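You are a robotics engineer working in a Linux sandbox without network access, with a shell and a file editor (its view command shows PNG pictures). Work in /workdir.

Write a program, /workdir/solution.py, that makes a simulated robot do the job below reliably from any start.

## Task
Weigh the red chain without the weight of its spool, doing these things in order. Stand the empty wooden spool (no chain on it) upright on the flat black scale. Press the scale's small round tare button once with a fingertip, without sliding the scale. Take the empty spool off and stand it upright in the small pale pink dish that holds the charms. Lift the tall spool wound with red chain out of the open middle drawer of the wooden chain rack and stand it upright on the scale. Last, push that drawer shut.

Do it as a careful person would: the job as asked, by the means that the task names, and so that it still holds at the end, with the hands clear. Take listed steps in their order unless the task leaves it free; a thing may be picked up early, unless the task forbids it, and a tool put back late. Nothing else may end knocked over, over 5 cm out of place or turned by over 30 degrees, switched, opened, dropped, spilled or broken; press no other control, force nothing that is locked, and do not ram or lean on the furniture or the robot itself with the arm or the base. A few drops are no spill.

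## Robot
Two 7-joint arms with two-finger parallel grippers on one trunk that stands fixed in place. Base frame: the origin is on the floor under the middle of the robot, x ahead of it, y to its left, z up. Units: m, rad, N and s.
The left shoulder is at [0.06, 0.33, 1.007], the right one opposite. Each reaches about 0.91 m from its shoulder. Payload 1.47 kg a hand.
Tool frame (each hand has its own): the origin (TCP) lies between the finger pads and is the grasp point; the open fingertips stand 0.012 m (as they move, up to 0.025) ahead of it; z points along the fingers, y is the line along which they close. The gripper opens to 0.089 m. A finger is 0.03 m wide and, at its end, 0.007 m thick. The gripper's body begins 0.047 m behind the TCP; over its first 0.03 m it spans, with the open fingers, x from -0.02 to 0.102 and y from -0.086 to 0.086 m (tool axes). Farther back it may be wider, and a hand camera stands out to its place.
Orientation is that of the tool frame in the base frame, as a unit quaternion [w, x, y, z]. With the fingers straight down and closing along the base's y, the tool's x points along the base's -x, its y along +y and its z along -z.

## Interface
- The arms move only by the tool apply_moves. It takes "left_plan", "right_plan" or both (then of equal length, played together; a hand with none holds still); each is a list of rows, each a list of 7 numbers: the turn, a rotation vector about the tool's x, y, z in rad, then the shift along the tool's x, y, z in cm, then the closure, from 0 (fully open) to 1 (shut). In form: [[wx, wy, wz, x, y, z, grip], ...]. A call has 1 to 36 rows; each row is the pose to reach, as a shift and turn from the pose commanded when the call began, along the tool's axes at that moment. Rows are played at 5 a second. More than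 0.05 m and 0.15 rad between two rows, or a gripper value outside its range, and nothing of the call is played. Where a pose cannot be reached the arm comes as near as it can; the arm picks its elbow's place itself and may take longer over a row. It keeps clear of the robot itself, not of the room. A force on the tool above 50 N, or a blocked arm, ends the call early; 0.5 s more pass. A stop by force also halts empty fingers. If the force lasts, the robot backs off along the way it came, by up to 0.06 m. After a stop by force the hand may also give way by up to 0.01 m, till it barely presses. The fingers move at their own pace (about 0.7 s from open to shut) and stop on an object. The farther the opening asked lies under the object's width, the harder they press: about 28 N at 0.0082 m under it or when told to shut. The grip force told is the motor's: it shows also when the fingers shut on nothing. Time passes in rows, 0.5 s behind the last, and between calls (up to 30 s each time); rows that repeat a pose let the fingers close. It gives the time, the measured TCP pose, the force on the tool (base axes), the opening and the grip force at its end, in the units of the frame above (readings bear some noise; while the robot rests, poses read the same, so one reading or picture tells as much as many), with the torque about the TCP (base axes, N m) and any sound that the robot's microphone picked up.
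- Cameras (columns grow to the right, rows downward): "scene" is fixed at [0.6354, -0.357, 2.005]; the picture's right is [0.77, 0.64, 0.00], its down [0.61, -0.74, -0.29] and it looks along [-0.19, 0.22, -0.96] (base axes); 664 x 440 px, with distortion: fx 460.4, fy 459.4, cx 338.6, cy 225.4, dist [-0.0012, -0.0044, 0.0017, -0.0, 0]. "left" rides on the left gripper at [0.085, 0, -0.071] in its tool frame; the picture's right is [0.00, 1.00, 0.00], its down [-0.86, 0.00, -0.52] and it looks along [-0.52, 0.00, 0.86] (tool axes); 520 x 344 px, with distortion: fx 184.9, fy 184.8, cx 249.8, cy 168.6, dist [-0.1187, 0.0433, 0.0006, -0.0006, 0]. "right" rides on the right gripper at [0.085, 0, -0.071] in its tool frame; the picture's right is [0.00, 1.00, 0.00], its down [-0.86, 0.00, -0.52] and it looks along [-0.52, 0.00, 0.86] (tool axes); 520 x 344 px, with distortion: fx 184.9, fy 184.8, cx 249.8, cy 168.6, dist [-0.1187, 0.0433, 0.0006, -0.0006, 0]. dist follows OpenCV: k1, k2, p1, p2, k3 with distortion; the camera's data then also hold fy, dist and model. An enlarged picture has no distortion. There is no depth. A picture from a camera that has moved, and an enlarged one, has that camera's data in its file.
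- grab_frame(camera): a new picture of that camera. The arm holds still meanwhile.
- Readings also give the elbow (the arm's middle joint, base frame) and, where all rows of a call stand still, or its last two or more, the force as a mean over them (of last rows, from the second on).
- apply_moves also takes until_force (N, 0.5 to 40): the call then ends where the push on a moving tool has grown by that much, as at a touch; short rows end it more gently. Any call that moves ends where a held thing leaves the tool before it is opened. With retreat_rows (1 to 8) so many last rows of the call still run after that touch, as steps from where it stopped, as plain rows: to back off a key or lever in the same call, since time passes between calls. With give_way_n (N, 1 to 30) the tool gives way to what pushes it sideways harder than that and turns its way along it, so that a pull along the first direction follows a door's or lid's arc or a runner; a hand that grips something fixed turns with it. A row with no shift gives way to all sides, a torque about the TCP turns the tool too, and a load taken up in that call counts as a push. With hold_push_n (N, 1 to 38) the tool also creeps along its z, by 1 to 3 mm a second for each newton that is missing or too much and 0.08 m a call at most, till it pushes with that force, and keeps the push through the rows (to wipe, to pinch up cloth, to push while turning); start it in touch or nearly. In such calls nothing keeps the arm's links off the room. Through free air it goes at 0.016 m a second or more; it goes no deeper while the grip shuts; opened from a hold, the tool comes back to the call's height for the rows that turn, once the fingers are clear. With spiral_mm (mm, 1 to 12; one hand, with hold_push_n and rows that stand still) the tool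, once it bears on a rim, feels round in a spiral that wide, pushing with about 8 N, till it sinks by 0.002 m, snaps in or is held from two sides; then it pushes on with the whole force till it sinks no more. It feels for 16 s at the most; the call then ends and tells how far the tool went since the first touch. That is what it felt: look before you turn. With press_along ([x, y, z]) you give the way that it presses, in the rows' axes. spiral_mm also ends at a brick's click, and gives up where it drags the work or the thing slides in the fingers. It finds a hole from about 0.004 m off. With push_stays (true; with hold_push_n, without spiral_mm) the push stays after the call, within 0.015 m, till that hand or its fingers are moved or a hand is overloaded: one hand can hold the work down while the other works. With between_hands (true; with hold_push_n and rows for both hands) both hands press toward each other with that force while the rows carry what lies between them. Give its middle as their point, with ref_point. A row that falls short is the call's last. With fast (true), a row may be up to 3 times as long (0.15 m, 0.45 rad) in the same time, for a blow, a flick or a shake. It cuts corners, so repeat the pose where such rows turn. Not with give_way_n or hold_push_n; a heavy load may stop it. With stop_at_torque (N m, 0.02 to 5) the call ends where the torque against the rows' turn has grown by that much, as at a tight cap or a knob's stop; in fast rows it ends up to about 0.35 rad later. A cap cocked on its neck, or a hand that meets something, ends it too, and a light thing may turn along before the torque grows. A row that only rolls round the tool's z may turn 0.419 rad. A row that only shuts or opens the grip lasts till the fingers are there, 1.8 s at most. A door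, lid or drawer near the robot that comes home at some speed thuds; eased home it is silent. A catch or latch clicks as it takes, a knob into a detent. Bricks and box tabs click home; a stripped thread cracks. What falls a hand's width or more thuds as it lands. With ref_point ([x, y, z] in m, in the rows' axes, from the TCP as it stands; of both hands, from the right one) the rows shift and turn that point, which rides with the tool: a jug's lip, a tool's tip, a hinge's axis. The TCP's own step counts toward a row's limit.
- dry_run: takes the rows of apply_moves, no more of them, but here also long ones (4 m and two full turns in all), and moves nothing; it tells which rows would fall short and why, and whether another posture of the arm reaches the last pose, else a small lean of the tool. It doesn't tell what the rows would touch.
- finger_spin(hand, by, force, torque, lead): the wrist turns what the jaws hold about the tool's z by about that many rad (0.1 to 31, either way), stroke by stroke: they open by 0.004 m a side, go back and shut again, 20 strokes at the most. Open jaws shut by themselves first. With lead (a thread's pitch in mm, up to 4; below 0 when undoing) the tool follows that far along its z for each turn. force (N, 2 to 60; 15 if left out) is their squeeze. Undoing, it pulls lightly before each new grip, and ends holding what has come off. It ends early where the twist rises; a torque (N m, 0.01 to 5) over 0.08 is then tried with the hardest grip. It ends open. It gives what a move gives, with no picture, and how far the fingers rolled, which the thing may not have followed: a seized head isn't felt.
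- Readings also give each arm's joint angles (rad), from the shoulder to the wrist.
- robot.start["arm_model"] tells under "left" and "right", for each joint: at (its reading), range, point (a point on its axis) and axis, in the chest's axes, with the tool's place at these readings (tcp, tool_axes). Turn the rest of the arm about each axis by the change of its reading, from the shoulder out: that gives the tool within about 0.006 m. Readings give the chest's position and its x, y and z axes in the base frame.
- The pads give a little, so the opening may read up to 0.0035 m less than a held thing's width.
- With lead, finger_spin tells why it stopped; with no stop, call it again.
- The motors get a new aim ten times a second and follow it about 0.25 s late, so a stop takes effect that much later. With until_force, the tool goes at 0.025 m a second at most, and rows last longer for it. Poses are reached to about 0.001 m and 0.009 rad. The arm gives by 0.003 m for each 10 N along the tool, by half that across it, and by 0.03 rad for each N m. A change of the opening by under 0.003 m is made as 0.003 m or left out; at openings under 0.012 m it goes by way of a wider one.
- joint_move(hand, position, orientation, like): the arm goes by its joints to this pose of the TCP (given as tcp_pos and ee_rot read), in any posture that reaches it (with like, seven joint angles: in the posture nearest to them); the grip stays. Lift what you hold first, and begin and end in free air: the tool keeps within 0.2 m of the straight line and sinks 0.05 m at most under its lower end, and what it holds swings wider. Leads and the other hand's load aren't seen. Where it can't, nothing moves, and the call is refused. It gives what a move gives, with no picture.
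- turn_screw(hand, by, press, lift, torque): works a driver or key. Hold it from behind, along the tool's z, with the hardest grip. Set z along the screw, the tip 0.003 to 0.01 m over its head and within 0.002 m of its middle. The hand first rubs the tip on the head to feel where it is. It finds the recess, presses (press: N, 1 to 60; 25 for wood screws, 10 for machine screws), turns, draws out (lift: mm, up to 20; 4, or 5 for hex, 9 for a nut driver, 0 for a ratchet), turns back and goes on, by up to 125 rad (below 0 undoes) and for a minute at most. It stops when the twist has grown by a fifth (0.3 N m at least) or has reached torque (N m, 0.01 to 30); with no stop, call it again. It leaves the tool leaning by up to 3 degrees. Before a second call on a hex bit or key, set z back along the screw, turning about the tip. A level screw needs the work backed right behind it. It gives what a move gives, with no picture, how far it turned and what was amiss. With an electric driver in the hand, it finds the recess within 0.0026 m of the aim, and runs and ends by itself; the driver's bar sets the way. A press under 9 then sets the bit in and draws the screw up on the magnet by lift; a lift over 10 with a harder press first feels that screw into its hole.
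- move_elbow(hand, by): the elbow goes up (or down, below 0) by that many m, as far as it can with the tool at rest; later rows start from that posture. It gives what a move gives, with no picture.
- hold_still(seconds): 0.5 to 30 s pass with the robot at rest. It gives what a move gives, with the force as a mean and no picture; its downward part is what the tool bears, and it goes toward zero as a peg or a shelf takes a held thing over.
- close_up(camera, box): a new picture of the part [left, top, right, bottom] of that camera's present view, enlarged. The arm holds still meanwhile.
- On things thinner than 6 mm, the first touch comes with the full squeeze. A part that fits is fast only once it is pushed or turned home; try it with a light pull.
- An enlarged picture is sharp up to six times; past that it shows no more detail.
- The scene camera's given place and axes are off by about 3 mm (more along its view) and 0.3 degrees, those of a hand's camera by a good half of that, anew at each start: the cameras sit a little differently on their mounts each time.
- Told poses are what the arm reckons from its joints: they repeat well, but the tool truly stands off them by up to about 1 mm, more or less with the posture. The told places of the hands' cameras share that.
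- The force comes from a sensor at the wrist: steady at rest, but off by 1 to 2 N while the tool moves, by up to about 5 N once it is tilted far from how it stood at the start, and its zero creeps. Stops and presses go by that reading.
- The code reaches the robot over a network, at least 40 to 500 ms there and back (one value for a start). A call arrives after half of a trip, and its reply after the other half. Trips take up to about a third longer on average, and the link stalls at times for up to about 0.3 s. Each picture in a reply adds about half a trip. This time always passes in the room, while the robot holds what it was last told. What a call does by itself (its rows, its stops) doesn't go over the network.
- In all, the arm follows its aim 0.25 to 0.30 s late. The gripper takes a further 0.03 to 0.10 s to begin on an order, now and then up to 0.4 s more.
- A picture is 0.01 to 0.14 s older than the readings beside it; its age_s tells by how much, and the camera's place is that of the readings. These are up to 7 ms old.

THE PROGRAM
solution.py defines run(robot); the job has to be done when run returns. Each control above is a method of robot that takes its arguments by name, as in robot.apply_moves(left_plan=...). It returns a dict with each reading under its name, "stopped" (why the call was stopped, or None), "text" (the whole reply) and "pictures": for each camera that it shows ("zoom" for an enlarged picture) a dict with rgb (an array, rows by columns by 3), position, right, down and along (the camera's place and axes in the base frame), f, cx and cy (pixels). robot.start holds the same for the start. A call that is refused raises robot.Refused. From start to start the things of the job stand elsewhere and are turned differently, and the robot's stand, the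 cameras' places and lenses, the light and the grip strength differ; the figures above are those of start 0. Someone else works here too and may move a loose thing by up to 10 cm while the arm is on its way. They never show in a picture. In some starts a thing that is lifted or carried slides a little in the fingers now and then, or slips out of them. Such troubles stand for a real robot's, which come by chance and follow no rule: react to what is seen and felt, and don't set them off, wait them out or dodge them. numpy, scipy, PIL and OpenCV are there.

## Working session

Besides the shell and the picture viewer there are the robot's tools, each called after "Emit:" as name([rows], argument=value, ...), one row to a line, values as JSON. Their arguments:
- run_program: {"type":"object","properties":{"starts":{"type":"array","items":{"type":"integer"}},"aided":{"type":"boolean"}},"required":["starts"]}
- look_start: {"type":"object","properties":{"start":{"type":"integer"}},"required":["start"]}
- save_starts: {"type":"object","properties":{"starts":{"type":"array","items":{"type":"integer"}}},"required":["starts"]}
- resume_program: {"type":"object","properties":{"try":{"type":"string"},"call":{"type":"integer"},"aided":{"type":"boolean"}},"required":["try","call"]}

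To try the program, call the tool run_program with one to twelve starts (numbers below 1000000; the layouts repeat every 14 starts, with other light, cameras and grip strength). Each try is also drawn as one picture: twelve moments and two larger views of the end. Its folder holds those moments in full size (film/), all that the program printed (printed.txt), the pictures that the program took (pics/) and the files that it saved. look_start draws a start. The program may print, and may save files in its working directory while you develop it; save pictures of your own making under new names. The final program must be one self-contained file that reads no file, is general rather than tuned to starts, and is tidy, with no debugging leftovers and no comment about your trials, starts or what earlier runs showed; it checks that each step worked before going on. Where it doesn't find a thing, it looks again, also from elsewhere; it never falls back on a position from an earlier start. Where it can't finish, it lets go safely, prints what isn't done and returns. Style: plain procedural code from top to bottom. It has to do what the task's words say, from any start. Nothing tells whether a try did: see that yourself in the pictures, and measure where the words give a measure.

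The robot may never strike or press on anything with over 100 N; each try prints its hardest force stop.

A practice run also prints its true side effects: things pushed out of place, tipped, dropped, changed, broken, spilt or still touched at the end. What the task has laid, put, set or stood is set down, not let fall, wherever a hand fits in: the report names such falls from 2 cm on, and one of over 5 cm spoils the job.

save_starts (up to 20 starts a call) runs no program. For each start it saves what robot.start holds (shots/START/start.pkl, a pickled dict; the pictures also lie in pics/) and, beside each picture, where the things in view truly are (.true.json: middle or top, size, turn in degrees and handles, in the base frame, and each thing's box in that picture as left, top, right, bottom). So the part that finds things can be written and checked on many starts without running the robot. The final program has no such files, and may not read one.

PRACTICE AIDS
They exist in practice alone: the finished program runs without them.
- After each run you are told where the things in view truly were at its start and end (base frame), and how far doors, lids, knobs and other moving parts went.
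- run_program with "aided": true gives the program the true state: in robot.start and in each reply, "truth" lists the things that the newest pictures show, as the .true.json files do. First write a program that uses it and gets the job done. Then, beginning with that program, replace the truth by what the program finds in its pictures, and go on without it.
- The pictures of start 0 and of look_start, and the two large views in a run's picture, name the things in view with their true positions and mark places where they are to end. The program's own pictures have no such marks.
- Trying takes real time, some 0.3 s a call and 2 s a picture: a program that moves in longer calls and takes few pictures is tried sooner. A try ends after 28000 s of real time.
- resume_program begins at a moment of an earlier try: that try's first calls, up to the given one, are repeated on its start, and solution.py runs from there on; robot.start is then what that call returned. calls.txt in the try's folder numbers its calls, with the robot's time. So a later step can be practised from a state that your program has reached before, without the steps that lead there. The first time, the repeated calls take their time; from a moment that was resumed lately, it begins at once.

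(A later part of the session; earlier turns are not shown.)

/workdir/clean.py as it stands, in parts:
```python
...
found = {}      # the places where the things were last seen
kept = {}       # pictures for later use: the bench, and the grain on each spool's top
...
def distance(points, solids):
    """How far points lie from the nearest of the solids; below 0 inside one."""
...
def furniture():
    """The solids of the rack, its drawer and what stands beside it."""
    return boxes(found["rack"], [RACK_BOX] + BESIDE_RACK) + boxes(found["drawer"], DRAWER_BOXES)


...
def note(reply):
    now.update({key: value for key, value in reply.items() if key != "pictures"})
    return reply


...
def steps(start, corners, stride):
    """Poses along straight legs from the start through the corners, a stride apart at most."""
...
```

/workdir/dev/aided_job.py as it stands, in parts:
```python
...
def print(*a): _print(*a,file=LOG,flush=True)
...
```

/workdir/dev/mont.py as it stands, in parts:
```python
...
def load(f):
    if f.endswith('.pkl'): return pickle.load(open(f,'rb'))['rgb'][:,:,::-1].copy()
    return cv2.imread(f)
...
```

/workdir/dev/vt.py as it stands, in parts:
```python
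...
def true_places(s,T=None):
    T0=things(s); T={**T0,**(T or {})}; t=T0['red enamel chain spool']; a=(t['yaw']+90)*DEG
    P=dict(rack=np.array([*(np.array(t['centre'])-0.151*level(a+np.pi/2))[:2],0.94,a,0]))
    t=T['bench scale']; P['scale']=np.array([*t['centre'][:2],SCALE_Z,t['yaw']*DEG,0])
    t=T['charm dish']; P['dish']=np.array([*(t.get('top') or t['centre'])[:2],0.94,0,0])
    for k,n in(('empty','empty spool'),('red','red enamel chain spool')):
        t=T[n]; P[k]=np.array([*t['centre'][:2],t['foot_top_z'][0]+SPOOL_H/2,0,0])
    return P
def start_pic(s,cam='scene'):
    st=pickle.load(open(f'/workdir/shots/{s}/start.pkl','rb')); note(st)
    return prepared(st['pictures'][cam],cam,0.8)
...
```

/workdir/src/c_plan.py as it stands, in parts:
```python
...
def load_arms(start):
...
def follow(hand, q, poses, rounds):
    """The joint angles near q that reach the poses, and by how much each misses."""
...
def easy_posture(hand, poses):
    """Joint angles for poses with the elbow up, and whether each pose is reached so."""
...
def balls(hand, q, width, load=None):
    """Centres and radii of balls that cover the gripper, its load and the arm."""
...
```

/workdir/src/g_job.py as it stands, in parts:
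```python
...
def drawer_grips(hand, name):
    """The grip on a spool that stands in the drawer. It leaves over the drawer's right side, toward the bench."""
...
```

```bash
cd /workdir/tmp; export OMP_NUM_THREADS=1 OPENBLAS_NUM_THREADS=1; cat > t8.py <<'EOF'
exec(open('/workdir/dev/vt.py').read())
s=1
st=pickle.load(open(f'/workdir/shots/{s}/start.pkl','rb')); note(st); load_arms(st); P=true_places(s); found.update(P); found['drawer']=P['rack']; rack=P['rack']; kept['bench']=start_pic(s)
g=drawer_grips('left','red')[0]; q=easy_posture('left',g['hover'][None])[0]
for p in steps(g['hover'],[*g['way_in'],*g['way_out']],0.01): q,m=follow('left',q,p[None],4)
print(q,easy_posture('left',p[None])[0])
goal=np.array([ 0.628, -0.189,  1.04 , -0.039,  0.524])
for p in np.linspace(p,goal,8):
    q,m=follow('left',q,p[None],5); c,r=balls('left',q,0.027); f=(distance(c,furniture())-r)[0]; print(p,q,m,f.argmin(),f.min().round(3))
print(easy_posture('left',goal[None]))
EOF
python3 t8.py
```

```text
[[ 0.77   0.579  0.061  0.803 -0.511  1.039  0.641]] [[ 0.824  0.577 -0.05   0.808 -0.432  1.024  0.616]]
[ 0.634 -0.149  1.249 -0.262  0.855] [[ 0.77   0.579  0.061  0.803 -0.511  1.039  0.641]] [0.] 8 0.062
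[ 0.633 -0.155  1.219 -0.23   0.808] [[ 0.783  0.604  0.054  0.815 -0.512  1.061  0.685]] [0.] 13 0.047
[ 0.632 -0.16   1.189 -0.198  0.761] [[ 0.795  0.639  0.049  0.813 -0.508  1.086  0.725]] [0.] 15 0.025
[ 0.631 -0.166  1.159 -0.166  0.713] [[ 0.805  0.681  0.045  0.799 -0.499  1.113  0.762]] [0.] 15 0.009
[ 0.63  -0.172  1.129 -0.134  0.666] [[ 0.813  0.732  0.044  0.771 -0.487  1.144  0.794]] [0.] 15 0.012
[ 0.63  -0.178  1.1   -0.103  0.619] [[ 0.82   0.793  0.043  0.725 -0.471  1.178  0.823]] [0.] 15 0.01
[ 0.629 -0.183  1.07  -0.071  0.571] [[ 0.826  0.868  0.044  0.655 -0.451  1.221  0.847]] [0.] 15 0.017
[ 0.628 -0.189  1.04  -0.039  0.524] [[ 0.833  0.973  0.044  0.531 -0.426  1.283  0.86 ]] [0.] 15 0.023
(array([[ 0.861,  0.972, -0.053,  0.535, -0.339,  1.272,  0.841]]), array([False]))
```

```bash
cd /workdir && ls && wc -l src/* dev/* && cat src/a_head* src/b_geom*
```

```text
clean.py
dev
old
pics
runs
shots
solution.py
src
start0
tmp
   87 src/a_head.py
  151 src/b_geom.py
  161 src/c_plan.py
   92 src/d_move.py
  176 src/e_see.py
  268 src/f_find.py
  389 src/g_job.py
  166 dev/aided_job.py
   60 dev/base.py
    2 dev/build.sh
    1 dev/build_aided.sh
   40 dev/e1.py
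   46 dev/e2.py
   19 dev/e3.py
   60 dev/fake.py
   44 dev/geo.py
   42 dev/kin.py
   50 dev/log.py
   17 dev/look_fallen.py
   19 dev/mont.py
   37 dev/vt.py
 1927 total
"""Tare the scale with the empty spool, then put the spool of red chain on it.

Lengths are in metres and angles in radians, in the robot's base frame.
A hand's pose is [x, y, z, heading, tilt]: the jaws close along a level line,
and the fingers lean from straight down toward the heading by the tilt, with
the hand's camera on top. A thing's place is [x, y, z, heading, lean]: its
upward axis leans toward the heading by the lean.
"""
import cv2
import numpy as np
from scipy.spatial.transform import Rotation

HANDS = ("left", "right")
SPOOLS = ("empty", "red")
TITLES = dict(rack="the rack", scale="the scale", dish="the dish", empty="the empty spool", red="the red spool")
DEG = np.pi / 180
UP = np.array([0.0, 0.0, 1.0])

# Sizes of the things. Boxes are x0, x1, y0, y1, z0, z1, slant, with heights from the bench.
BENCH_Z = 0.94
CLUTTER_Z = BENCH_Z + 0.047         # the small things on the bench stay under this
SPOOL_R, SPOOL_H, BARREL_R, BORE_R = 0.0135, 0.043, 0.0067, 0.0035
DISH_R, DISH_Z = 0.048, BENCH_Z + 0.022
DISH_FLOOR_R, DISH_FLOOR_Z = 0.038, BENCH_Z + 0.004
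DISH_WALL = (0.037, 0.041, -0.0125, 0.0125, 0.0, 0.022, 0.36)
CHARM_H = 0.0015
SCALE_Z = BENCH_Z + 0.018
SCALE_HALF, SCALE_CORNER = (0.085, 0.11), 0.021
SCALE_BOX = (-0.085, 0.085, -0.11, 0.11, -1.0, 0.018, 0.0)
PAN_AT, DISPLAY_AT, BUTTON_AT = (0.0, 0.018), (0.0, -0.086), (0.056, -0.086)
DISPLAY_HALF = (0.030, 0.012)
BUTTON_R, BUTTON_Z = 0.009, SCALE_Z + 0.003

# The furniture, in the rack's frame. That lies at the front foot of the rack's
# right side: x runs the way that the drawers shut, y along them.
TRAY_Z = BENCH_Z + 0.14
TRAY_BOX = (-0.045, 0.068, 0.031, 0.386, -1.0, 0.14, 0.0)
DRAWER_TRAVEL = 0.125
DRAWER_POST = (-0.076, 0.027)       # bare wood beside the hanging chains
POST_Z = BENCH_Z + 0.2
DRAWER_BOXES = [(-0.099, -0.051, 0.015, 0.402, 0.11, 0.247, 0.22), (-0.06, 0.077, 0.006, 0.411, 0.125, 0.203, 0.0)]
RACK_BOX = (-0.009, 0.26, -0.005, 0.422, 0.0, 0.38, 0.265)
BESIDE_RACK = [(-0.07, 0.4, 0.43, 0.8, 0.0, 0.6, 0.0), (-0.2, 0.4, 0.6, 0.9, 0.0, 1.0, 0.0),
               (-0.4, -0.2, 0.68, 1.2, 0.0, 1.0, 0.0)]
BENCH_BOX = (-0.227, 2.0, -2.0, 0.5, -1.0, 0.0, 0.0)
OFF_BENCH = [(-2.0, -0.227, -2.0, 2.0, -2.0, 2.0, 0.0), (-2.0, -0.075, -0.308, 2.0, -2.0, 2.0, 0.0),
             (0.262, 2.0, -0.308, 2.0, -2.0, 2.0, 0.0)]
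WORK_MIDDLE, WORK_REACH = (0.05, -0.35), 0.45
BENCH_LOOKOUTS = [(0.08, -0.2), (-0.05, -0.45), (0.2, -0.45), (-0.05, -0.68)]
TRAY_LOOKOUTS = [(0.0, 0.17), (0.0, 0.09), (0.0, 0.28)]

# The gripper, in tool axes. Balls are x, y, z, radius; a finger's y counts from its pad.
FULL_WIDTH = 0.0887
STRADDLE = 0.048                    # the opening for a spool that stands free
NARROW = 0.039                      # fits between the pegs of the drawer
FLANGE_AT = np.array([0.0, 0.0, -0.001])         # where a free spool's top is held
DRAWER_FLANGE_AT = np.array([-0.005, 0.0, 0.007])
DRAWER_TILT = 20 * DEG              # clears the drawer's front and the drawer above
TIP_Z = 0.018                       # where a lying spool is held
FINGERTIP = np.array([-0.015, 0.0, 0.023])       # the lower edge of the shut fingers
FINGER_BALLS = np.array([(x, 0.0035, 0.0205, 0.0035) for x in (-0.012, 0.0, 0.012)]
                        + [(x, 0.004, 0.009, 0.0065) for x in (-0.009, 0.009)]
                        + [(0.0, 0.007, -0.008, 0.015), (0.0, 0.012, -0.032, 0.019), (0.0, 0.037, -0.055, 0.021)])
HAND_BALLS = np.array([(0.003, y, z, 0.04) for y in (-0.025, 0.025) for z in (-0.078, -0.105, -0.135)]
                      + [(0.0, 0.0, z, 0.054) for z in (-0.17, -0.21, -0.25)]
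                      + [(-0.04, 0.0, -0.105, 0.032), (0.06, 0.0, -0.11, 0.02), (0.092, 0.0, -0.083, 0.027)])
LINK_R = 0.068

# The way of a spool's foot off its peg, and on to where the hand looks from: back, up and the tool's tilt.
OFF_PEG = [(0.0, 0.0, DRAWER_TILT), (0.0, 0.022, DRAWER_TILT), (0.0, 0.04, 24 * DEG), (-0.004, 0.078, 32 * DEG),
           (-0.004, 0.12, 41 * DEG), (0.1, 0.125, 42 * DEG)]

arms = {}       # each arm's joints, from robot.start
now = {}        # the newest readings
closure = {}    # what each gripper was last told
found = {}      # the places where the things were last seen
kept = {}       # pictures for later use: the bench, and the grain on each spool's top
unsure = set()  # the spools that have tumbled, until it is seen which end is their top
held = {}       # the grip of the hand that holds a spool


class Stuck(Exception):
    """A step of the job can't be done."""


class Slipped(Exception):
    """A spool has left the fingers."""


# ---------------------------------------------------------------- geometry

def wrap(angle):
    return (angle + np.pi) % (2 * np.pi) - np.pi


def level(heading):
    """The level unit vector of a heading."""
    return np.stack([np.cos(heading), np.sin(heading), np.zeros_like(heading)], -1)


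def grid(*values):
    """Every combination of the values, as flat arrays."""
    return [column.ravel() for column in np.meshgrid(*values, indexing="ij")]


def on(place, local, z=0.0):
    """The base-frame points at height z for points given in a thing's own frame."""
    return np.array([place[0], place[1], z]) + np.array(local) @ level(place[3] + np.array([0, np.pi / 2]))


def gap(a, b):
    """The level distance between points."""
    return np.linalg.norm(np.asarray(a)[..., :2] - np.asarray(b)[..., :2], axis=-1)


def spots_around(centre, reach, step, z):
    x, y = grid(*[np.arange(-reach, reach + step / 2, step)] * 2)
    return np.column_stack([centre[0] + x, centre[1] + y, np.full(len(x), z)])[np.hypot(x, y) <= reach]


def axis_of(place):
    """The upward axes of things."""
    return UP * np.cos(place[..., 4:5]) + level(place[..., 3]) * np.sin(place[..., 4:5])


def place_of(middle, axis):
    """The places of spools, given their middles and upward axes."""
    angles = np.stack([np.arctan2(axis[..., 1], axis[..., 0]), np.arccos(np.clip(axis[..., 2], -1, 1))], -1)
    return np.concatenate([middle, angles], -1)


def lying(place):
    return np.abs(np.cos(place[..., 4])) < 0.7


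def half_height(lean):
    """How high a spool's middle is over its lowest point."""
    return SPOOL_H / 2 * np.abs(np.cos(lean)) + SPOOL_R * np.abs(np.sin(lean))


def tool_axes(pose):
    """The rotation matrices of poses."""
    ahead, tilt = level(pose[..., 3]), pose[..., 4:5]
    x = ahead * np.cos(tilt) + UP * np.sin(tilt)
    z = ahead * np.sin(tilt) - UP * np.cos(tilt)
    return np.stack([x, np.cross(z, x), z], -1)


def pose_for(point, tool_point, heading, tilt):
    """The poses that bring a point of the tool to a point of the room."""
    heading, tilt = np.broadcast_arrays(heading, tilt)
    pose = np.stack([0.0 * tilt, 0.0 * tilt, 0.0 * tilt, heading, tilt], -1)
    pose[..., :3] = point - tool_axes(pose) @ tool_point
    return pose


def shifted(pose, back=0.0, up=0.0):
    """The pose drawn back against its heading and raised."""
    pose = np.array(pose)
    pose[..., :3] += up * UP - back * level(pose[..., 3])
    return pose


def hover(pose):
    """The pose from which a hand looks at its work and goes in."""
    return shifted(pose, 0.03, 0.06)


def apart(a, b):
    """How far poses differ, with a radian counted as 0.15 m."""
    return np.linalg.norm(a[..., :3] - b[..., :3], axis=-1) + 0.15 * np.abs(wrap(a[..., 3:] - b[..., 3:])).sum(-1)


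def carried(grip, pose):
    """The places of a gripped spool at poses of the hand."""
    tool = tool_axes(pose)
    return place_of(pose[..., :3] + tool @ grip["middle"], tool @ grip["axis"])


# ---------------------------------------------------------------- the room

def boxes(place, sizes):
    """Solids for boxes that are given in a thing's frame."""
    return [(place[0], place[1], place[3], *size) for size in sizes]


def distance(points, solids):
    """How far points lie from the nearest of the solids; below 0 inside one."""
    at_x, at_y, turn, x0, x1, y0, y1, z0, z1, slant = np.transpose(solids)
    dx, dy, z = points[..., 0:1] - at_x, points[..., 1:2] - at_y, points[..., 2:3] - BENCH_Z
    x, y = dx * np.cos(turn) + dy * np.sin(turn) - slant * (z - z0), dy * np.cos(turn) - dx * np.sin(turn)
    out = np.stack([np.maximum(x0 - x, x - x1), np.maximum(y0 - y, y - y1), np.maximum(z0 - z, z - z1)])
    return (np.linalg.norm(np.maximum(out, 0), axis=0) + np.minimum(out.max(0), 0)).min(-1)


def over(points, name, box):
    """Whether points lie over a box of a thing."""
    return distance(points[..., :3] * (1, 1, 0) + (BENCH_Z - 0.5) * UP, boxes(found[name], [box])) < 0


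def inland(points):
    """How far inside the bench's edges points lie."""
    return distance(points, boxes(found["rack"], OFF_BENCH))


def ground(points):
    """The height of what a spool would rest on at the points."""
    return np.select([over(points, "rack", TRAY_BOX), over(points, "scale", SCALE_BOX),
                      gap(points, found["dish"]) < DISH_FLOOR_R], [TRAY_Z, SCALE_Z, DISH_FLOOR_Z + CHARM_H], BENCH_Z)


def furniture():
    """The solids of the rack, its drawer and what stands beside it."""
    return boxes(found["rack"], [RACK_BOX] + BESIDE_RACK) + boxes(found["drawer"], DRAWER_BOXES)


def spool_solids(but=None):
    solids = []
    for name in SPOOLS:
        if name in found and name != but:
            place = found[name]
            length, height = half_height(place[4] + np.pi / 2), place[2] + half_height(place[4]) - BENCH_Z
            solids += boxes(place, [(-length, length, -SPOOL_R, SPOOL_R, 0.0, height, 0.0)])
    return solids


def standing_about(but=None):
    """The solids of all that is known to stand on the bench."""
    solids = furniture() + spool_solids(but)
    if "scale" in found:
        solids += boxes(found["scale"], [SCALE_BOX])
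    if "dish" in found:
        solids += [(*found["dish"][:2], turn, *DISH_WALL) for turn in np.arange(12) * 30 * DEG]
    return solids


def surroundings(but=None):
    return standing_about(but) + boxes(found["rack"], [BENCH_BOX])
```

```bash
cd /workdir && cat src/c_plan* src/d_move*
```

```text
# ---------------------------------------------------------------- the arms' reach

def load_arms(start):
    chest = np.array(start["chest position"])
    for hand in HANDS:
        model = start["arm_model"][hand]
        axis = np.array(model["axis"])
        arms[hand] = dict(at=np.array(model["at"]), range=np.array(model["range"]),
                          point=np.array(model["point"]) + chest, tcp=np.array(model["tcp"]) + chest,
                          axis=axis / np.linalg.norm(axis, axis=1, keepdims=True),
                          tool=Rotation.from_matrix(np.transpose(model["tool_axes"])).as_matrix())


def bearing(hand, point):
    """The heading from a hand's shoulder to points."""
    away = np.asarray(point)[..., :2] - arms[hand]["point"][0, :2]
    return np.arctan2(away[..., 1], away[..., 0])


def forward(hand, q):
    """TCP, tool axes, joint points and joint axes for rows of joint angles."""
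    arm = arms[hand]
    turn, shift = np.tile(np.eye(3), (len(q), 1, 1)), np.zeros((len(q), 3))
    points, axes = [], []
    for point, axis, angle in zip(arm["point"], arm["axis"], (q - arm["at"]).T):
        points.append(turn @ point + shift)
        axes.append(turn @ axis)
        skew, angle = np.cross(np.eye(3), axis), angle[:, None, None]
        turn = turn @ (np.eye(3) + np.sin(angle) * skew + (1 - np.cos(angle)) * (skew @ skew))
        shift = points[-1] - turn @ point
    return turn @ arm["tcp"] + shift, turn @ arm["tool"], np.stack(points, 1), np.stack(axes, 1)


def follow(hand, q, poses, rounds):
    """The joint angles near q that reach the poses, and by how much each misses."""
    goal, limits = tool_axes(poses), arms[hand]["range"]
    for left in range(rounds, -1, -1):
        tcp, tool, points, axes = forward(hand, q)
        twist = Rotation.from_matrix(goal @ tool.transpose(0, 2, 1)).as_rotvec()
        error = np.hstack([poses[:, :3] - tcp, 0.3 * twist])
        if not left:
            return q, np.linalg.norm(error, axis=1)
        rates = np.concatenate([np.cross(axes, tcp[:, None] - points), 0.3 * axes], 2)
        weights = np.linalg.solve(rates.transpose(0, 2, 1) @ rates + 2e-4 * np.eye(6), error[..., None])
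        step = (rates @ weights)[..., 0]
        step /= np.maximum(1, np.abs(step).max(1, keepdims=True) / 0.3)
        q = np.clip(q + step, limits[:, 0] + 0.01, limits[:, 1] - 0.01)


def easy_posture(hand, poses):
    """Joint angles for poses with the elbow up, and whether each pose is reached so."""
    sign, toward = np.sign(arms[hand]["axis"][0, 2]), bearing(hand, poses)
    q = np.tile([0.0, 0.1, 0.0, 1.6, 0.0, 1.5, 0.0], (len(poses), 1))
    q[:, 0], q[:, 6] = sign * toward, sign * wrap(toward - poses[:, 3])
    q[:, 5] -= poses[:, 4]
    q, miss = follow(hand, q, poses, 14)
    return q, (miss < 0.001) & (q[:, 3] > 0.62) & (q[:, 3] < 2.85) & (np.abs(q[:, 6]) < 2.8)


def balls(hand, q, width, load=None):
    """Centres and radii of balls that cover the gripper, its load and the arm."""
    tcp, tool, points, _ = forward(hand, q)
    finger = FINGER_BALLS + (0, width / 2, 0, 0)
    local = [finger, finger * (1, -1, 1, 1), HAND_BALLS]
    if load:
        local.append([(*(load["middle"] + load["axis"] * along), 0.014) for along in (-0.011, 0.011)])
    local = np.vstack(local)
    links = [points[:, a] + share * (points[:, b] - points[:, a])
             for a, b in ((0, 2), (3, 4)) for share in (0, 0.2, 0.4, 0.6, 0.8, 1)]
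    centres = np.hstack([tcp[:, None] + local[:, :3] @ tool.transpose(0, 2, 1), np.stack(links, 1)])
    return centres, np.append(local[:, 3], [LINK_R] * len(links))


def other_hand(hand):
    return HANDS[hand == "left"]


def laden(hand):
    return held.get("hand") == hand


def strain(hand, stages, width, solids):
    """How awkward each choice is, given its pose at every stage; infinite where it can't be done."""
    cost = 0.15 * np.abs(wrap(stages[0][:, 3] - bearing(hand, stages[0])))
    for poses in stages:
        alive = np.flatnonzero(np.isfinite(cost))
        if not len(alive):
            break
        q, reached = easy_posture(hand, poses[alive])
        centres, radii = balls(hand, q, width)
        free = distance(centres, solids) - radii
        low = centres[..., 2] - radii < CLUTTER_Z
        extra = (2 * np.maximum(1.0 - q[:, 3], 0) + 2 * np.maximum(0.6 - q[:, 5], 0)
                 + 15 * np.maximum(np.minimum(radii, 0.03) - free, 0).sum(1)
                 + 10 * (low * radii * clutter(centres)).sum(1))
        cost[alive] += np.where(reached & (free.min(1) > 0.001), extra, np.inf)
    return cost


def route_room(hand, q, solids):
    """The free room round each ball of a moving arm, from the solids and from the other arm."""
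    centres, radii = balls(hand, q, now[hand + "_width"], held if laden(hand) else None)
    other = other_hand(hand)
    theirs, their_radii = balls(other, np.array([now[other + "_joint angles"]]), now[other + "_width"])
    large = their_radii > 0.01
    between = np.linalg.norm(centres[:, :, None] - theirs[0, large], axis=-1) - their_radii[large] - 0.02
    return np.minimum(distance(centres, solids), between.min(-1)) - radii


def route_costs(hand, routes, solids, needed, swivel):
    """What each route of four poses costs; infinite where the arm can't follow it with the room needed."""
    paths = np.concatenate([np.linspace(routes[:, k], routes[:, k + 1], 15)[1:] for k in range(3)])
    q = np.tile(now[hand + "_joint angles"], (len(routes), 1))
    least_bend, most_swivel = min(0.55, q[0, 3]) - 0.03, max(swivel, abs(q[0, 2]) + 0.2)
    cost, alive = np.zeros(len(routes)), np.arange(len(routes))
    if laden(hand):
        peril = 40 * np.exp(-np.maximum(inland(paths), -0.01) / 0.035) + 40 * (paths[..., 2] - BENCH_Z)
        cost += (peril[1:] * np.linalg.norm(np.diff(paths[..., :3], axis=0), axis=-1)).sum(0)
    for poses in paths:
        reached, miss = follow(hand, q, poses[alive], 3)
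        fine = ((miss < 0.002) & (reached[:, 3] > least_bend) & (reached[:, 3] < 2.9)
                & (np.abs(reached[:, 2]) < most_swivel) & (route_room(hand, reached, solids) > needed).all(1))
        cost[alive] += np.where(fine, np.linalg.norm(reached - q, axis=1), np.inf)
        q, alive = reached[fine], alive[fine]
        if not len(alive):
            return cost
    cost[alive] += 2 * np.linalg.norm(q - easy_posture(hand, routes[:1, 3])[0], axis=1)
    return cost


def plan_route(hand, goal):
    """Poses that lead a hand to the goal, or None. A spool is carried low and well inside the bench's edges."""
    start, goal = hand_pose(hand), np.array(goal)
    goal[3] = bearing(hand, goal) + wrap(goal[3] - bearing(hand, goal))
    small_things = (*BENCH_BOX[:5], CLUTTER_Z - BENCH_Z - 0.015, 0.0)
    solids = furniture() + boxes(found["rack"], [small_things]) + spool_solids(held.get("name"))
    ends = np.vstack([now[hand + "_joint angles"], easy_posture(hand, goal[None])[0]])
    at_ends = route_room(hand, ends, solids).min(0)
    shoulder, random = arms[hand]["point"][0], np.random.default_rng(0)
    for count, spread, margin, swivel in ((60, 0.4, 0.02, 1.0), (200, 1, 0.02, 1.3), (200, 0.5, 0.01, 1.3),
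                                          (500, 1, 0.004, np.pi)):
        needed = np.minimum(margin, at_ends - 0.004)
        routes = np.tile(np.linspace(start, goal, 4), (count, 1, 1))
        via, size = routes[1:, 1:3], (count - 1, 2)
        via[...] = start + np.sort(random.uniform(-0.1, 1.1, (*size, 3)).clip(0, 1), 1)[..., [0, 0, 1, 2, 2]] * (goal - start)
        via[..., :2] += random.uniform(-0.15, 0.15, (*size, 2)) * spread
        via[..., 2] += 0.25 * spread * random.uniform(0, 1, size) ** (3 if laden(hand) else 1)
        if not laden(hand):
            via[..., :2] += random.uniform(-0.1, 0.6 * spread, (*size, 1)) * (shoulder[:2] - via[..., :2])
            via[..., 4] += random.uniform(-0.2, 0.5, size) * spread
        cost = route_costs(hand, routes, solids, needed, swivel)
        if np.isfinite(cost.min()):
            break
    else:
        return None
    for step in (0.08, 0.05, 0.03, 0.02) if laden(hand) else (0.04,):
        routes = np.tile(routes[np.argmin(cost)], (80, 1, 1))
        routes[1:, 1:3] += random.normal(0, step, (79, 2, 5)) * (1, 1, 0.4, 3, 1) * (random.random((79, 2, 5)) < 0.5)
        cost = route_costs(hand, routes, solids, needed, swivel)
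    return routes[np.argmin(cost), 1:]

# ---------------------------------------------------------------- moving

def note(reply):
    now.update({key: value for key, value in reply.items() if key != "pictures"})
    return reply


def hand_frame(hand):
    w, x, y, z = now[hand + "_ee_rot"]
    return np.array(now[hand + "_tcp_pos"]), Rotation.from_quat([x, y, z, w]).as_matrix()


def hand_pose(hand):
    """A hand's pose, with the heading counted the way that the wrist is wound."""
    tcp, tool = hand_frame(hand)
    heading = np.arctan2(tool[0, 1], -tool[1, 1])
    wound = bearing(hand, tcp) - np.sign(arms[hand]["axis"][0, 2]) * now[hand + "_joint angles"][6]
    return np.array([*tcp, wound + wrap(heading - wound), np.arctan2(tool[2, 0], -tool[2, 2])])


def play(robot, hand, poses, **options):
    """One call with a row for each pose. Tells why it was stopped, or None."""
    tcp, tool = hand_frame(hand)
    poses = np.array(poses)
    turns = Rotation.from_matrix(tool.T @ tool_axes(poses)).as_rotvec()
    rows = np.column_stack([turns, 100 * (poses[:, :3] - tcp) @ tool, np.full(len(poses), closure[hand])])
    stopped = note(robot.apply_moves(**{hand + "_plan": rows.tolist()}, **options))["stopped"]
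    if laden(hand) and now[hand + "_width"] < BARREL_R:
        place = carried(held, hand_pose(hand))
        found[held["name"]] = np.array([place[0], place[1], ground(place) + SPOOL_H / 2, 0.0, 0.0])
        unsure.add(held["name"])
        held.clear()
        raise Slipped
    return stopped


def steps(start, corners, stride):
    """Poses along straight legs from the start through the corners, a stride apart at most."""
    poses = []
    for corner in corners:
        turn = np.linalg.norm(corner[3:] - start[3:])
        count = int(max(np.linalg.norm(corner[:3] - start[:3]) / stride, turn / 0.12)) + 1
        poses += list(np.linspace(start, corner, count + 1)[1:])
        start = corner
    return poses


def move(robot, hand, corners, stride=0.012, wound=False, **options):
    """Move a hand along straight legs. Tells why it was stopped, or None."""
    start, corners = hand_pose(hand), np.array(corners)
    if not wound:
        corners[:, 3] = start[3] + wrap(corners[:, 3] - start[3])
    poses = steps(start, corners, stride)
    poses.append(poses[-1])
    for part in np.array_split(poses, (len(poses) + 29) // 30):
        stopped = play(robot, hand, part, **options)
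        if stopped:
            return stopped
    return None


def set_width(robot, hand, width):
    wanted = float(np.clip(1 - width / FULL_WIDTH, 0, 1))
    if wanted != closure[hand]:
        closure[hand] = wanted
        note(robot.apply_moves(**{hand + "_plan": [[0.0] * 6 + [wanted]] * 3}))


def travel(robot, hand, goal):
    """Bring a hand to a pose through free air. Tells whether it got there."""
    for _ in range(4):
        if apart(hand_pose(hand), goal) < 0.006:
            return True
        route = plan_route(hand, goal)
        if route is None:
            return False
        move(robot, hand, route, stride=0.018 if laden(hand) else 0.04, wound=True)
    return apart(hand_pose(hand), goal) < 0.012


def park(robot, hand):
    """Draw a hand back beside its shoulder, out of the other's way and out of the picture."""
    shoulder = arms[hand]["point"][0]
    side = np.sign(shoulder[1])
    outward, tilt = grid(side * np.array([-10, 5, 20, 35]) * DEG, np.array([10, 25]) * DEG)
    poses = pose_for(shoulder + 0.27 * level(outward) + 0.24 * UP, np.zeros(3), outward, tilt)
    if apart(poses, hand_pose(hand)).min() > 0.02:
        cost = strain(hand, [poses], FULL_WIDTH, furniture()) - side * outward
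        for choice in np.argsort(cost)[:3]:
            if np.isfinite(cost[choice]) and travel(robot, hand, poses[choice]):
                break
```

```bash
cd /workdir && cat src/g_job*
```

```text
# ---------------------------------------------------------------- choosing grips and rests

def tip_at(tilt):
    """The point of the tool that holds a lying spool with the fingers' lower corners just off the ground."""
    return np.array([-0.004 * tilt / (30 * DEG), 0.0, TIP_Z])


def grip_at(hand, name, pose, opening, cost, end=1):
    """A grip at a pose: where the spool sits in the tool, and the way in and out."""
    tool, place = tool_axes(pose), found[name]
    lift = max(CLUTTER_Z - ground(place), 0.025)
    return dict(hand=hand, name=name, opening=opening, cost=cost + 0.5 * apart(hover(pose), hand_pose(hand)),
                middle=(place[:3] - pose[:3]) @ tool, axis=end * axis_of(place) @ tool,
                hover=hover(pose), way_in=[shifted(pose, 0, 0.022), pose], way_out=[shifted(pose, 0, lift)])


def drawer_grips(hand, name):
    """The grip on a spool that stands in the drawer. It leaves over the drawer's right side, toward the bench."""
    rack, place = found["rack"], found[name]
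    way = off_peg(place[:3] - SPOOL_H / 2 * UP)
    q, reached = easy_posture(hand, way)
    leftward = level(rack[3] + np.pi / 2)
    high, swing, tilt, beyond = grid([3, 4], np.arange(0, -46, -15) * DEG, np.array([0, 8]) * DEG, [0.085, 0.05])
    outside = way[high] + np.outer(swing, (0, 0, 0, 1, 0)) + np.outer(tilt, (0, 0, 0, 0, 1))
    outside[:, :3] -= np.outer((place[:3] - rack[:3]) @ leftward + beyond, leftward)
    stages = [way[high] + share * (outside - way[high]) for share in (1, 0.75, 0.5, 0.25)]
    cost = strain(hand, stages, 2 * SPOOL_R, furniture()) / 4 + 0.3 * (high - 3) - swing + tilt - 8 * (beyond - 0.085)
    best = np.argmin(cost)
    if lying(place) or not reached.all() or not np.isfinite(cost[best]):
        return []
    grip = grip_at(hand, name, way[0], NARROW, cost[best] + 2 * max(0.0, 1 - q[:, 3].min()))
    return [dict(grip, hover=way[-1], way_in=way[-2::-1], way_out=[*way[1:high[best] + 1], outside[best]])]


def grips(hand, name):
    """The ways in which a hand can take a spool where it is, each at its easiest heading."""
    place = found[name]
    if over(place, "rack", TRAY_BOX):
        return drawer_grips(hand, name)
    middle, axis = place[:3], axis_of(place)
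    top, any_way = middle + SPOOL_H / 2 * UP, bearing(hand, place) + np.arange(-90, 91, 15) * DEG
    if lying(place):
        ways = []
        for end in (1, -1):
            along, flange = np.array([place[3] + (end < 0) * np.pi]), middle + 0.02 * end * axis
            for point, opening, heading, tilts, fee in ((flange, NARROW, along, (-30, -25, -20, 0, 20), 0.0),
                                                        (middle, 0.033, along, (-20, 0, 20), 0.5),
                                                        (middle, 0.056, along + np.pi / 2, (0, 20), 0.7)):
                ways += [(point, tip_at(tilt), opening, heading, tilt, fee, end if name in unsure else 1)
                         for tilt in np.array(tilts) * DEG]
    elif axis[2] > 0:
        ways = [(top, FLANGE_AT, STRADDLE, any_way, tilt, 0.5 * abs(tilt - 30 * DEG), 1)
                for tilt in np.arange(10, 51, 10) * DEG]
    else:
        ways = [(top, tip_at(-30 * DEG), STRADDLE, any_way, tilt, 3 * abs(tilt - 60 * DEG), 1)
                for tilt in np.array([40, 50, 60]) * DEG]
    choices, solids = [], surroundings(name)
    for point, tool_point, opening, heading, tilt, fee, end in ways:
        poses = pose_for(point, tool_point, heading, tilt)
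        cost = strain(hand, [poses, hover(poses)], opening, solids) + fee
        if np.isfinite(cost.min()):
            best = np.argmin(cost + 0.5 * apart(hover(poses), hand_pose(hand)))
            choices.append(grip_at(hand, name, poses[best], opening, cost[best], end))
    return choices


def goal_spots(goal):
    """Where a spool may stand on the scale or in the dish, and a fee for being off the middle."""
    if goal == "dish":
        return np.array([[*found["dish"][:2], DISH_FLOOR_Z + CHARM_H]]), np.zeros(1)
    radius, angle = grid([0.015, 0.03], np.arange(8) * 45 * DEG)
    radius, angle = np.append(0, radius), np.append(0, angle)
    return on(found["scale"], PAN_AT, SCALE_Z) + radius[:, None] * level(angle), 20 * radius


def bench_spots(name):
    """Bare spots of the bench near a spool, and a fee for each."""
    spots = spots_around(on(found["rack"], WORK_MIDDLE), 0.34, 0.025, BENCH_Z)
    free = distance(spots + 0.01 * UP, standing_about(name))
    fees = (4 * clutter(spots) + 3 * gap(spots, found[name]) + 3 * np.exp(-np.abs(free) / 0.025)
            + 3 * np.exp(-np.abs(inland(spots)) / 0.04))
    fees[(free < 0.028) | (inland(spots) < 0.035) | (ground(spots) > BENCH_Z)] = np.inf
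    best = np.argsort(fees)[:80:2]
    return spots[best], fees[best]


def rests(grip, spots, fees, upright):
    """Poses that stand or lay a gripped spool on the spots, their heights of rest and their costs."""
    hand, tilts = grip["hand"], np.arange(-35, 71, 5) * DEG
    lean = carried(grip, pose_for(np.zeros(3), np.zeros(3), 0.0, tilts))[:, 4]
    off = lean if upright else np.abs(lean - np.pi / 2)
    fitting = [k for k in np.argsort(off + 0.1 * np.abs(tilts - 30 * DEG))[:4] if off[k] < (11 if upright else 21) * DEG]
    swings = np.arange(-60, 61, 20) if upright else np.arange(-120, 121, 30)
    spot, swing, k = grid(np.arange(len(spots)), swings * DEG, np.array(fitting, int))
    middles = spots[spot] + np.outer(half_height(lean[k]), UP)
    poses = pose_for(middles, grip["middle"], bearing(hand, middles) + swing, tilts[k])
    cost = strain(hand, [poses, hover(poses)], grip["opening"], surroundings(grip["name"]))
    return poses, spots[spot, 2], cost + fees[spot] + 3 * off[k]


def onward(name, places, goal):
    """How awkward it is for the better hand to take spools from these places and stand them on the goal."""
    flat, solids, costs = lying(places[0]), surroundings(name), []
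    tilt, put_tilt = (-30 * DEG, 60 * DEG) if flat else (30 * DEG, 35 * DEG)
    spots, _ = goal_spots(goal)
    spot, swing = grid(np.arange(len(spots)), np.arange(-60, 61, 20) * DEG)
    for hand in HANDS:
        take = pose_for(places[:, :3] + 0.02 * axis_of(places), tip_at(tilt) if flat else FLANGE_AT,
                        places[:, 3] if flat else bearing(hand, places), tilt)
        put = pose_for(spots[spot] + SPOOL_H * UP, tip_at(tilt) if flat else FLANGE_AT,
                       bearing(hand, spots[spot]) + swing, put_tilt)
        costs.append(strain(hand, [take, hover(take)], STRADDLE, solids) + strain(hand, [put], STRADDLE, solids).min())
    return np.min(costs, axis=0)


def easiest_rest(grip, poses, heights, cost, on_goal):
    if not np.isfinite(cost).any():
        return None
    best = np.argmin(cost + 0.5 * apart(poses, hand_pose(grip["hand"])) * laden(grip["hand"]))
    lift = max(CLUTTER_Z - heights[best], 0.025)
    return dict(hand=grip["hand"], opening=0.0, cost=cost[best], on_goal=on_goal, pose=poses[best], lift=lift,
                hover=shifted(poses[best], 0.045 * on_goal, lift))


def goal_rest(grip, goal):
    """The easiest way to stand a gripped spool on the goal, or None."""
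    return easiest_rest(grip, *rests(grip, *goal_spots(goal), True), True)


def bench_rest(grip, goal):
    """A halt on the bench from which a new grip gets the spool to the goal, or None."""
    spots, fees = bench_spots(grip["name"])
    for upright in (True, False):
        poses, heights, cost = rests(grip, spots, fees, upright)
        usable = np.isfinite(cost)
        if usable.any():
            places = carried(grip, poses[usable])
            places[:, 4] = 0 if upright else np.pi / 2
            places[:, 2] = BENCH_Z + half_height(places[:, 4])
            cost[usable] += onward(grip["name"], places, goal)
            if np.isfinite(cost).any():
                return easiest_rest(grip, poses, heights, cost, False)
    return None


def plan_grip(name, goal):
    """The easiest grip that brings a spool straight to the goal, else to a halt on the bench."""
    choices = sorted((grip for hand in HANDS for grip in grips(hand, name)), key=lambda grip: grip["cost"])
    direct = [(grip["cost"] + rest["cost"], k) for k, grip in enumerate(choices) if (rest := goal_rest(grip, goal))]
    if direct:
        return choices[min(direct)[1]]
    for grip in choices:
        if bench_rest(grip, goal):
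            return grip
    raise Stuck(f"no hand can bring {TITLES[name]} to {TITLES[goal]}")


def plan_rest(goal):
    rest = goal_rest(held, goal) or bench_rest(held, goal)
    if rest is None:
        raise Stuck(f"{TITLES[goal]} is out of reach")
    return rest


def plan_press():
    """The easiest pose that puts a fingertip on the tare button."""
    button, choices = on(found["scale"], BUTTON_AT, BUTTON_Z), []
    swing, tilt = grid(np.arange(-60, 61, 20) * DEG, np.arange(20, 51, 5) * DEG)
    for hand in HANDS:
        poses = pose_for(button, FINGERTIP, bearing(hand, button) + swing, tilt)
        cost = (strain(hand, [shifted(poses, 0, 0.004)], 0.0, surroundings())
                + strain(hand, [hover(poses)], FULL_WIDTH, surroundings())
                + 0.5 * np.abs(tilt - 25 * DEG) + 0.5 * apart(hover(poses), hand_pose(hand)))
        pose = poses[np.argmin(cost)]
        choices.append(dict(hand=hand, opening=FULL_WIDTH, cost=cost.min(), pose=pose, hover=hover(pose)))
    press = min(choices, key=lambda choice: choice["cost"])
    if not np.isfinite(press["cost"]):
        raise Stuck("the tare button is out of reach")
    return press


def plan_push():
    """The hand that pushes the drawer, and its poses before the drawer, short of the end and past the end."""
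    rack, choices = found["rack"], []
    inward, tip = level(rack[3]), FINGERTIP * (-1, 1, 1)
    now_at, shut_at = on(found["drawer"], DRAWER_POST, POST_Z), on(rack, DRAWER_POST, POST_Z) + DRAWER_TRAVEL * inward
    swing, tilt = grid(np.arange(-30, 31, 10) * DEG, np.arange(45, 86, 5) * DEG)
    stages = [pose_for(point, tip, rack[3] + swing, tilt)
              for point in (now_at - 0.05 * inward, shut_at - 0.02 * inward, shut_at + 0.015 * inward)]
    for hand in HANDS:
        cost = (strain(hand, stages[:1], 0.0, surroundings())
                + strain(hand, stages[1:2], 0.0, boxes(rack, [RACK_BOX, BENCH_BOX] + BESIDE_RACK) + spool_solids())
                + strain(hand, stages[2:], 0.0, boxes(rack, BESIDE_RACK))
                + np.abs(swing) + 0.3 * np.abs(tilt - 60 * DEG))
        choices.append((cost.min(), hand, [poses[np.argmin(cost)] for poses in stages]))
    cost, hand, poses = min(choices, key=lambda choice: choice[0])
    if not np.isfinite(cost):
        raise Stuck("the drawer is out of reach")
    return hand, poses


# ---------------------------------------------------------------- the job

def go_to(robot, hand, pose, opening):
    """Clear the other hand away and bring this one to a pose."""
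    park(robot, other_hand(hand))
    set_width(robot, hand, opening)
    if not travel(robot, hand, pose):
        raise Stuck(f"the {hand} hand finds no free way")


def close_in(robot, name, plan, *details):
    """Bring a hand over its work on a thing, look at the thing, and plan anew until the plan holds."""
    choice = plan(*details)
    for _ in range(6):
        hand = choice["hand"]
        go_to(robot, hand, choice["hover"], choice["opening"])
        if not choice.get("on_goal", True):
            return choice
        camera = find(robot, name, hand)
        before, choice = choice, plan(*details)
        if choice["hand"] == hand and (camera == hand or held) and apart(before["hover"], choice["hover"]) < 0.025:
            if apart(hand_pose(hand), choice["hover"]) > 0.03:
                go_to(robot, hand, choice["hover"], choice["opening"])
            set_width(robot, hand, choice["opening"])
            return choice
    raise Stuck(f"{TITLES[name]} can't be seen well enough")


def pick(robot, name, goal):
    """Take hold of a spool and lift it clear. Tells whether that worked."""
    grip = close_in(robot, name, plan_grip, name, goal)
    hand = grip["hand"]
    if over(found[name], "rack", TRAY_BOX):
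        refit_rack(robot, hand)
    way = [grip["hover"], *grip["way_in"]]
    if not move(robot, hand, way[:-1], until_force=8):
        move(robot, hand, way[-1:], 0.003, until_force=5)
    if apart(hand_pose(hand), way[-1]) < 0.007:
        set_width(robot, hand, 0.0)
    if not 0.012 < now[hand + "_width"] < grip["opening"] - 0.005:
        set_width(robot, hand, grip["opening"])
        nearest = np.argmin(apart(np.array(way), hand_pose(hand)))
        move(robot, hand, way[max(nearest - 1, 0)::-1])
        return False
    held.update(grip)
    try:
        move(robot, hand, grip["way_out"][:1], 0.007)
        if len(grip["way_out"]) > 1:
            move(robot, hand, grip["way_out"][1:], 0.016)
    except Slipped:
        nearest = np.argmin(apart(np.array(grip["way_out"]), hand_pose(hand)))
        move(robot, hand, grip["way_out"][min(nearest + 1, len(grip["way_out"]) - 1):])
        raise
    return True


def lower(robot, pose):
    """Let the held spool down to about a pose until it touches, and leave it there."""
    hand, name = held["hand"], held["name"]
    move(robot, hand, [shifted(pose, 0, 0.012)], 0.004, until_force=6)
    for _ in range(2):
        move(robot, hand, [shifted(pose, 0, -0.01)], 0.001, until_force=3)
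        if hand_pose(hand)[2] < pose[2] + 0.004:
            break
    place = carried(held, hand_pose(hand))
    place[4] = np.round(place[4] / (np.pi / 2)) * np.pi / 2
    place[2] = ground(place) + half_height(place[4])
    found[name], opening = place, held["opening"]
    held.clear()
    set_width(robot, hand, opening)
    move(robot, hand, [shifted(hand_pose(hand), 0, 0.025), hover(pose)], 0.01)


def stands_on(name, goal):
    """Whether a spool was last seen upright on the scale's pan or on the dish's floor."""
    middle, reach = (found["dish"], 0.03) if goal == "dish" else (on(found["scale"], PAN_AT), 0.06)
    return found[name][4] < 0.3 and gap(found[name], middle) < reach


def bring(robot, name, goal):
    """Stand a spool upright on the scale or in the dish, however it lies and wherever it gets to."""
    if name not in found:
        find(robot, name)
    for _ in range(10):
        try:
            if not pick(robot, name, goal):
                continue
            hand = held["hand"]
            rest = close_in(robot, goal, plan_rest, goal)
            move(robot, hand, [shifted(rest["pose"], 0, rest["lift"])])
            lower(robot, rest["pose"])
        except Slipped:
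            note(robot.hold_still(seconds=2))
            find(robot, name)
            continue
        find(robot, name, hand)
        if rest["on_goal"] and name not in unsure and stands_on(name, goal):
            return
    raise Stuck(f"{TITLES[name]} won't stand where it should")


def tare(robot):
    """Press the tare button once; again only if it neither clicked nor set the display to zero."""
    for _ in range(4):
        press = close_in(robot, "scale", plan_press)
        hand, pose = press["hand"], press["pose"]
        if shows_zero(robot, hand):
            find(robot, "empty", hand)
            if not stands_on("empty", "scale"):
                bring(robot, "empty", "scale")
                continue
        go_to(robot, hand, press["hover"], 0.0)
        move(robot, hand, [shifted(pose, 0, 0.025), shifted(pose, 0, 0.007)], 0.008)
        rows = steps(hand_pose(hand), [shifted(hand_pose(hand), 0, -0.015)], 0.001)
        play(robot, hand, rows + [shifted(rows[-1], 0, up) for up in (0.008, 0.02)], until_force=6, retreat_rows=2)
        clicked = "click" in now["text"]
        move(robot, hand, [press["hover"]], 0.01)
        set_width(robot, hand, FULL_WIDTH)
        if clicked or shows_zero(robot, hand):
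            return
    raise Stuck("the tare button doesn't answer")


def shut_drawer(robot):
    """Push the drawer in by its right post, and ease it home."""
    for _ in range(3):
        hand, (before, short, past) = plan_push()
        go_to(robot, hand, before, 0.0)
        stopped = move(robot, hand, [short], 0.008, until_force=15) or move(robot, hand, [past], 0.002, until_force=10)
        home = stopped and apart(hand_pose(hand), past) < 0.027
        move(robot, hand, [before])
        park(robot, hand)
        place = drawer_out(robot)
        if home and place is None:
            found["drawer"] = np.array([*on(found["rack"], (DRAWER_TRAVEL, 0), BENCH_Z), *found["rack"][3:]])
            return
        if place is not None:
            found["drawer"] = place
    raise Stuck("the drawer won't shut")


def check_spools(robot):
    """See that both spools still stand where they belong, and put right what doesn't."""
    for name, goal in (("empty", "dish"), ("red", "scale")):
        find(robot, goal)
        find(robot, name)
        if not stands_on(name, goal):
            bring(robot, name, goal)


def let_go(robot):
    """Set a spool that is still held down on what lies under it."""
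    place = carried(held, hand_pose(held["hand"]))
    try:
        lower(robot, shifted(hand_pose(held["hand"]), 0, ground(place) + half_height(place[4]) - place[2]))
    except Slipped:
        print("The spool slipped out on the way down.")


def run(robot):
    note(robot.start)
    load_arms(robot.start)
    closure.update(left=0.0, right=0.0)
    to_do = ["stand the empty spool on the scale", "press the tare button", "stand the empty spool in the dish",
             "stand the red spool on the scale", "shut the drawer", "check the spools"]
    try:
        survey(robot)
        bring(robot, "empty", "scale")
        to_do.pop(0)
        tare(robot)
        to_do.pop(0)
        bring(robot, "empty", "dish")
        to_do.pop(0)
        bring(robot, "red", "scale")
        to_do.pop(0)
        shut_drawer(robot)
        to_do.pop(0)
        check_spools(robot)
        print("Done.")
    except (Stuck, robot.Refused) as trouble:
        print(f"Stopped: {trouble}. Not done: {', '.join(to_do)}.")
        if held:
            let_go(robot)
    if "rack" in found:
        for hand in HANDS:
            park(robot, hand)
```

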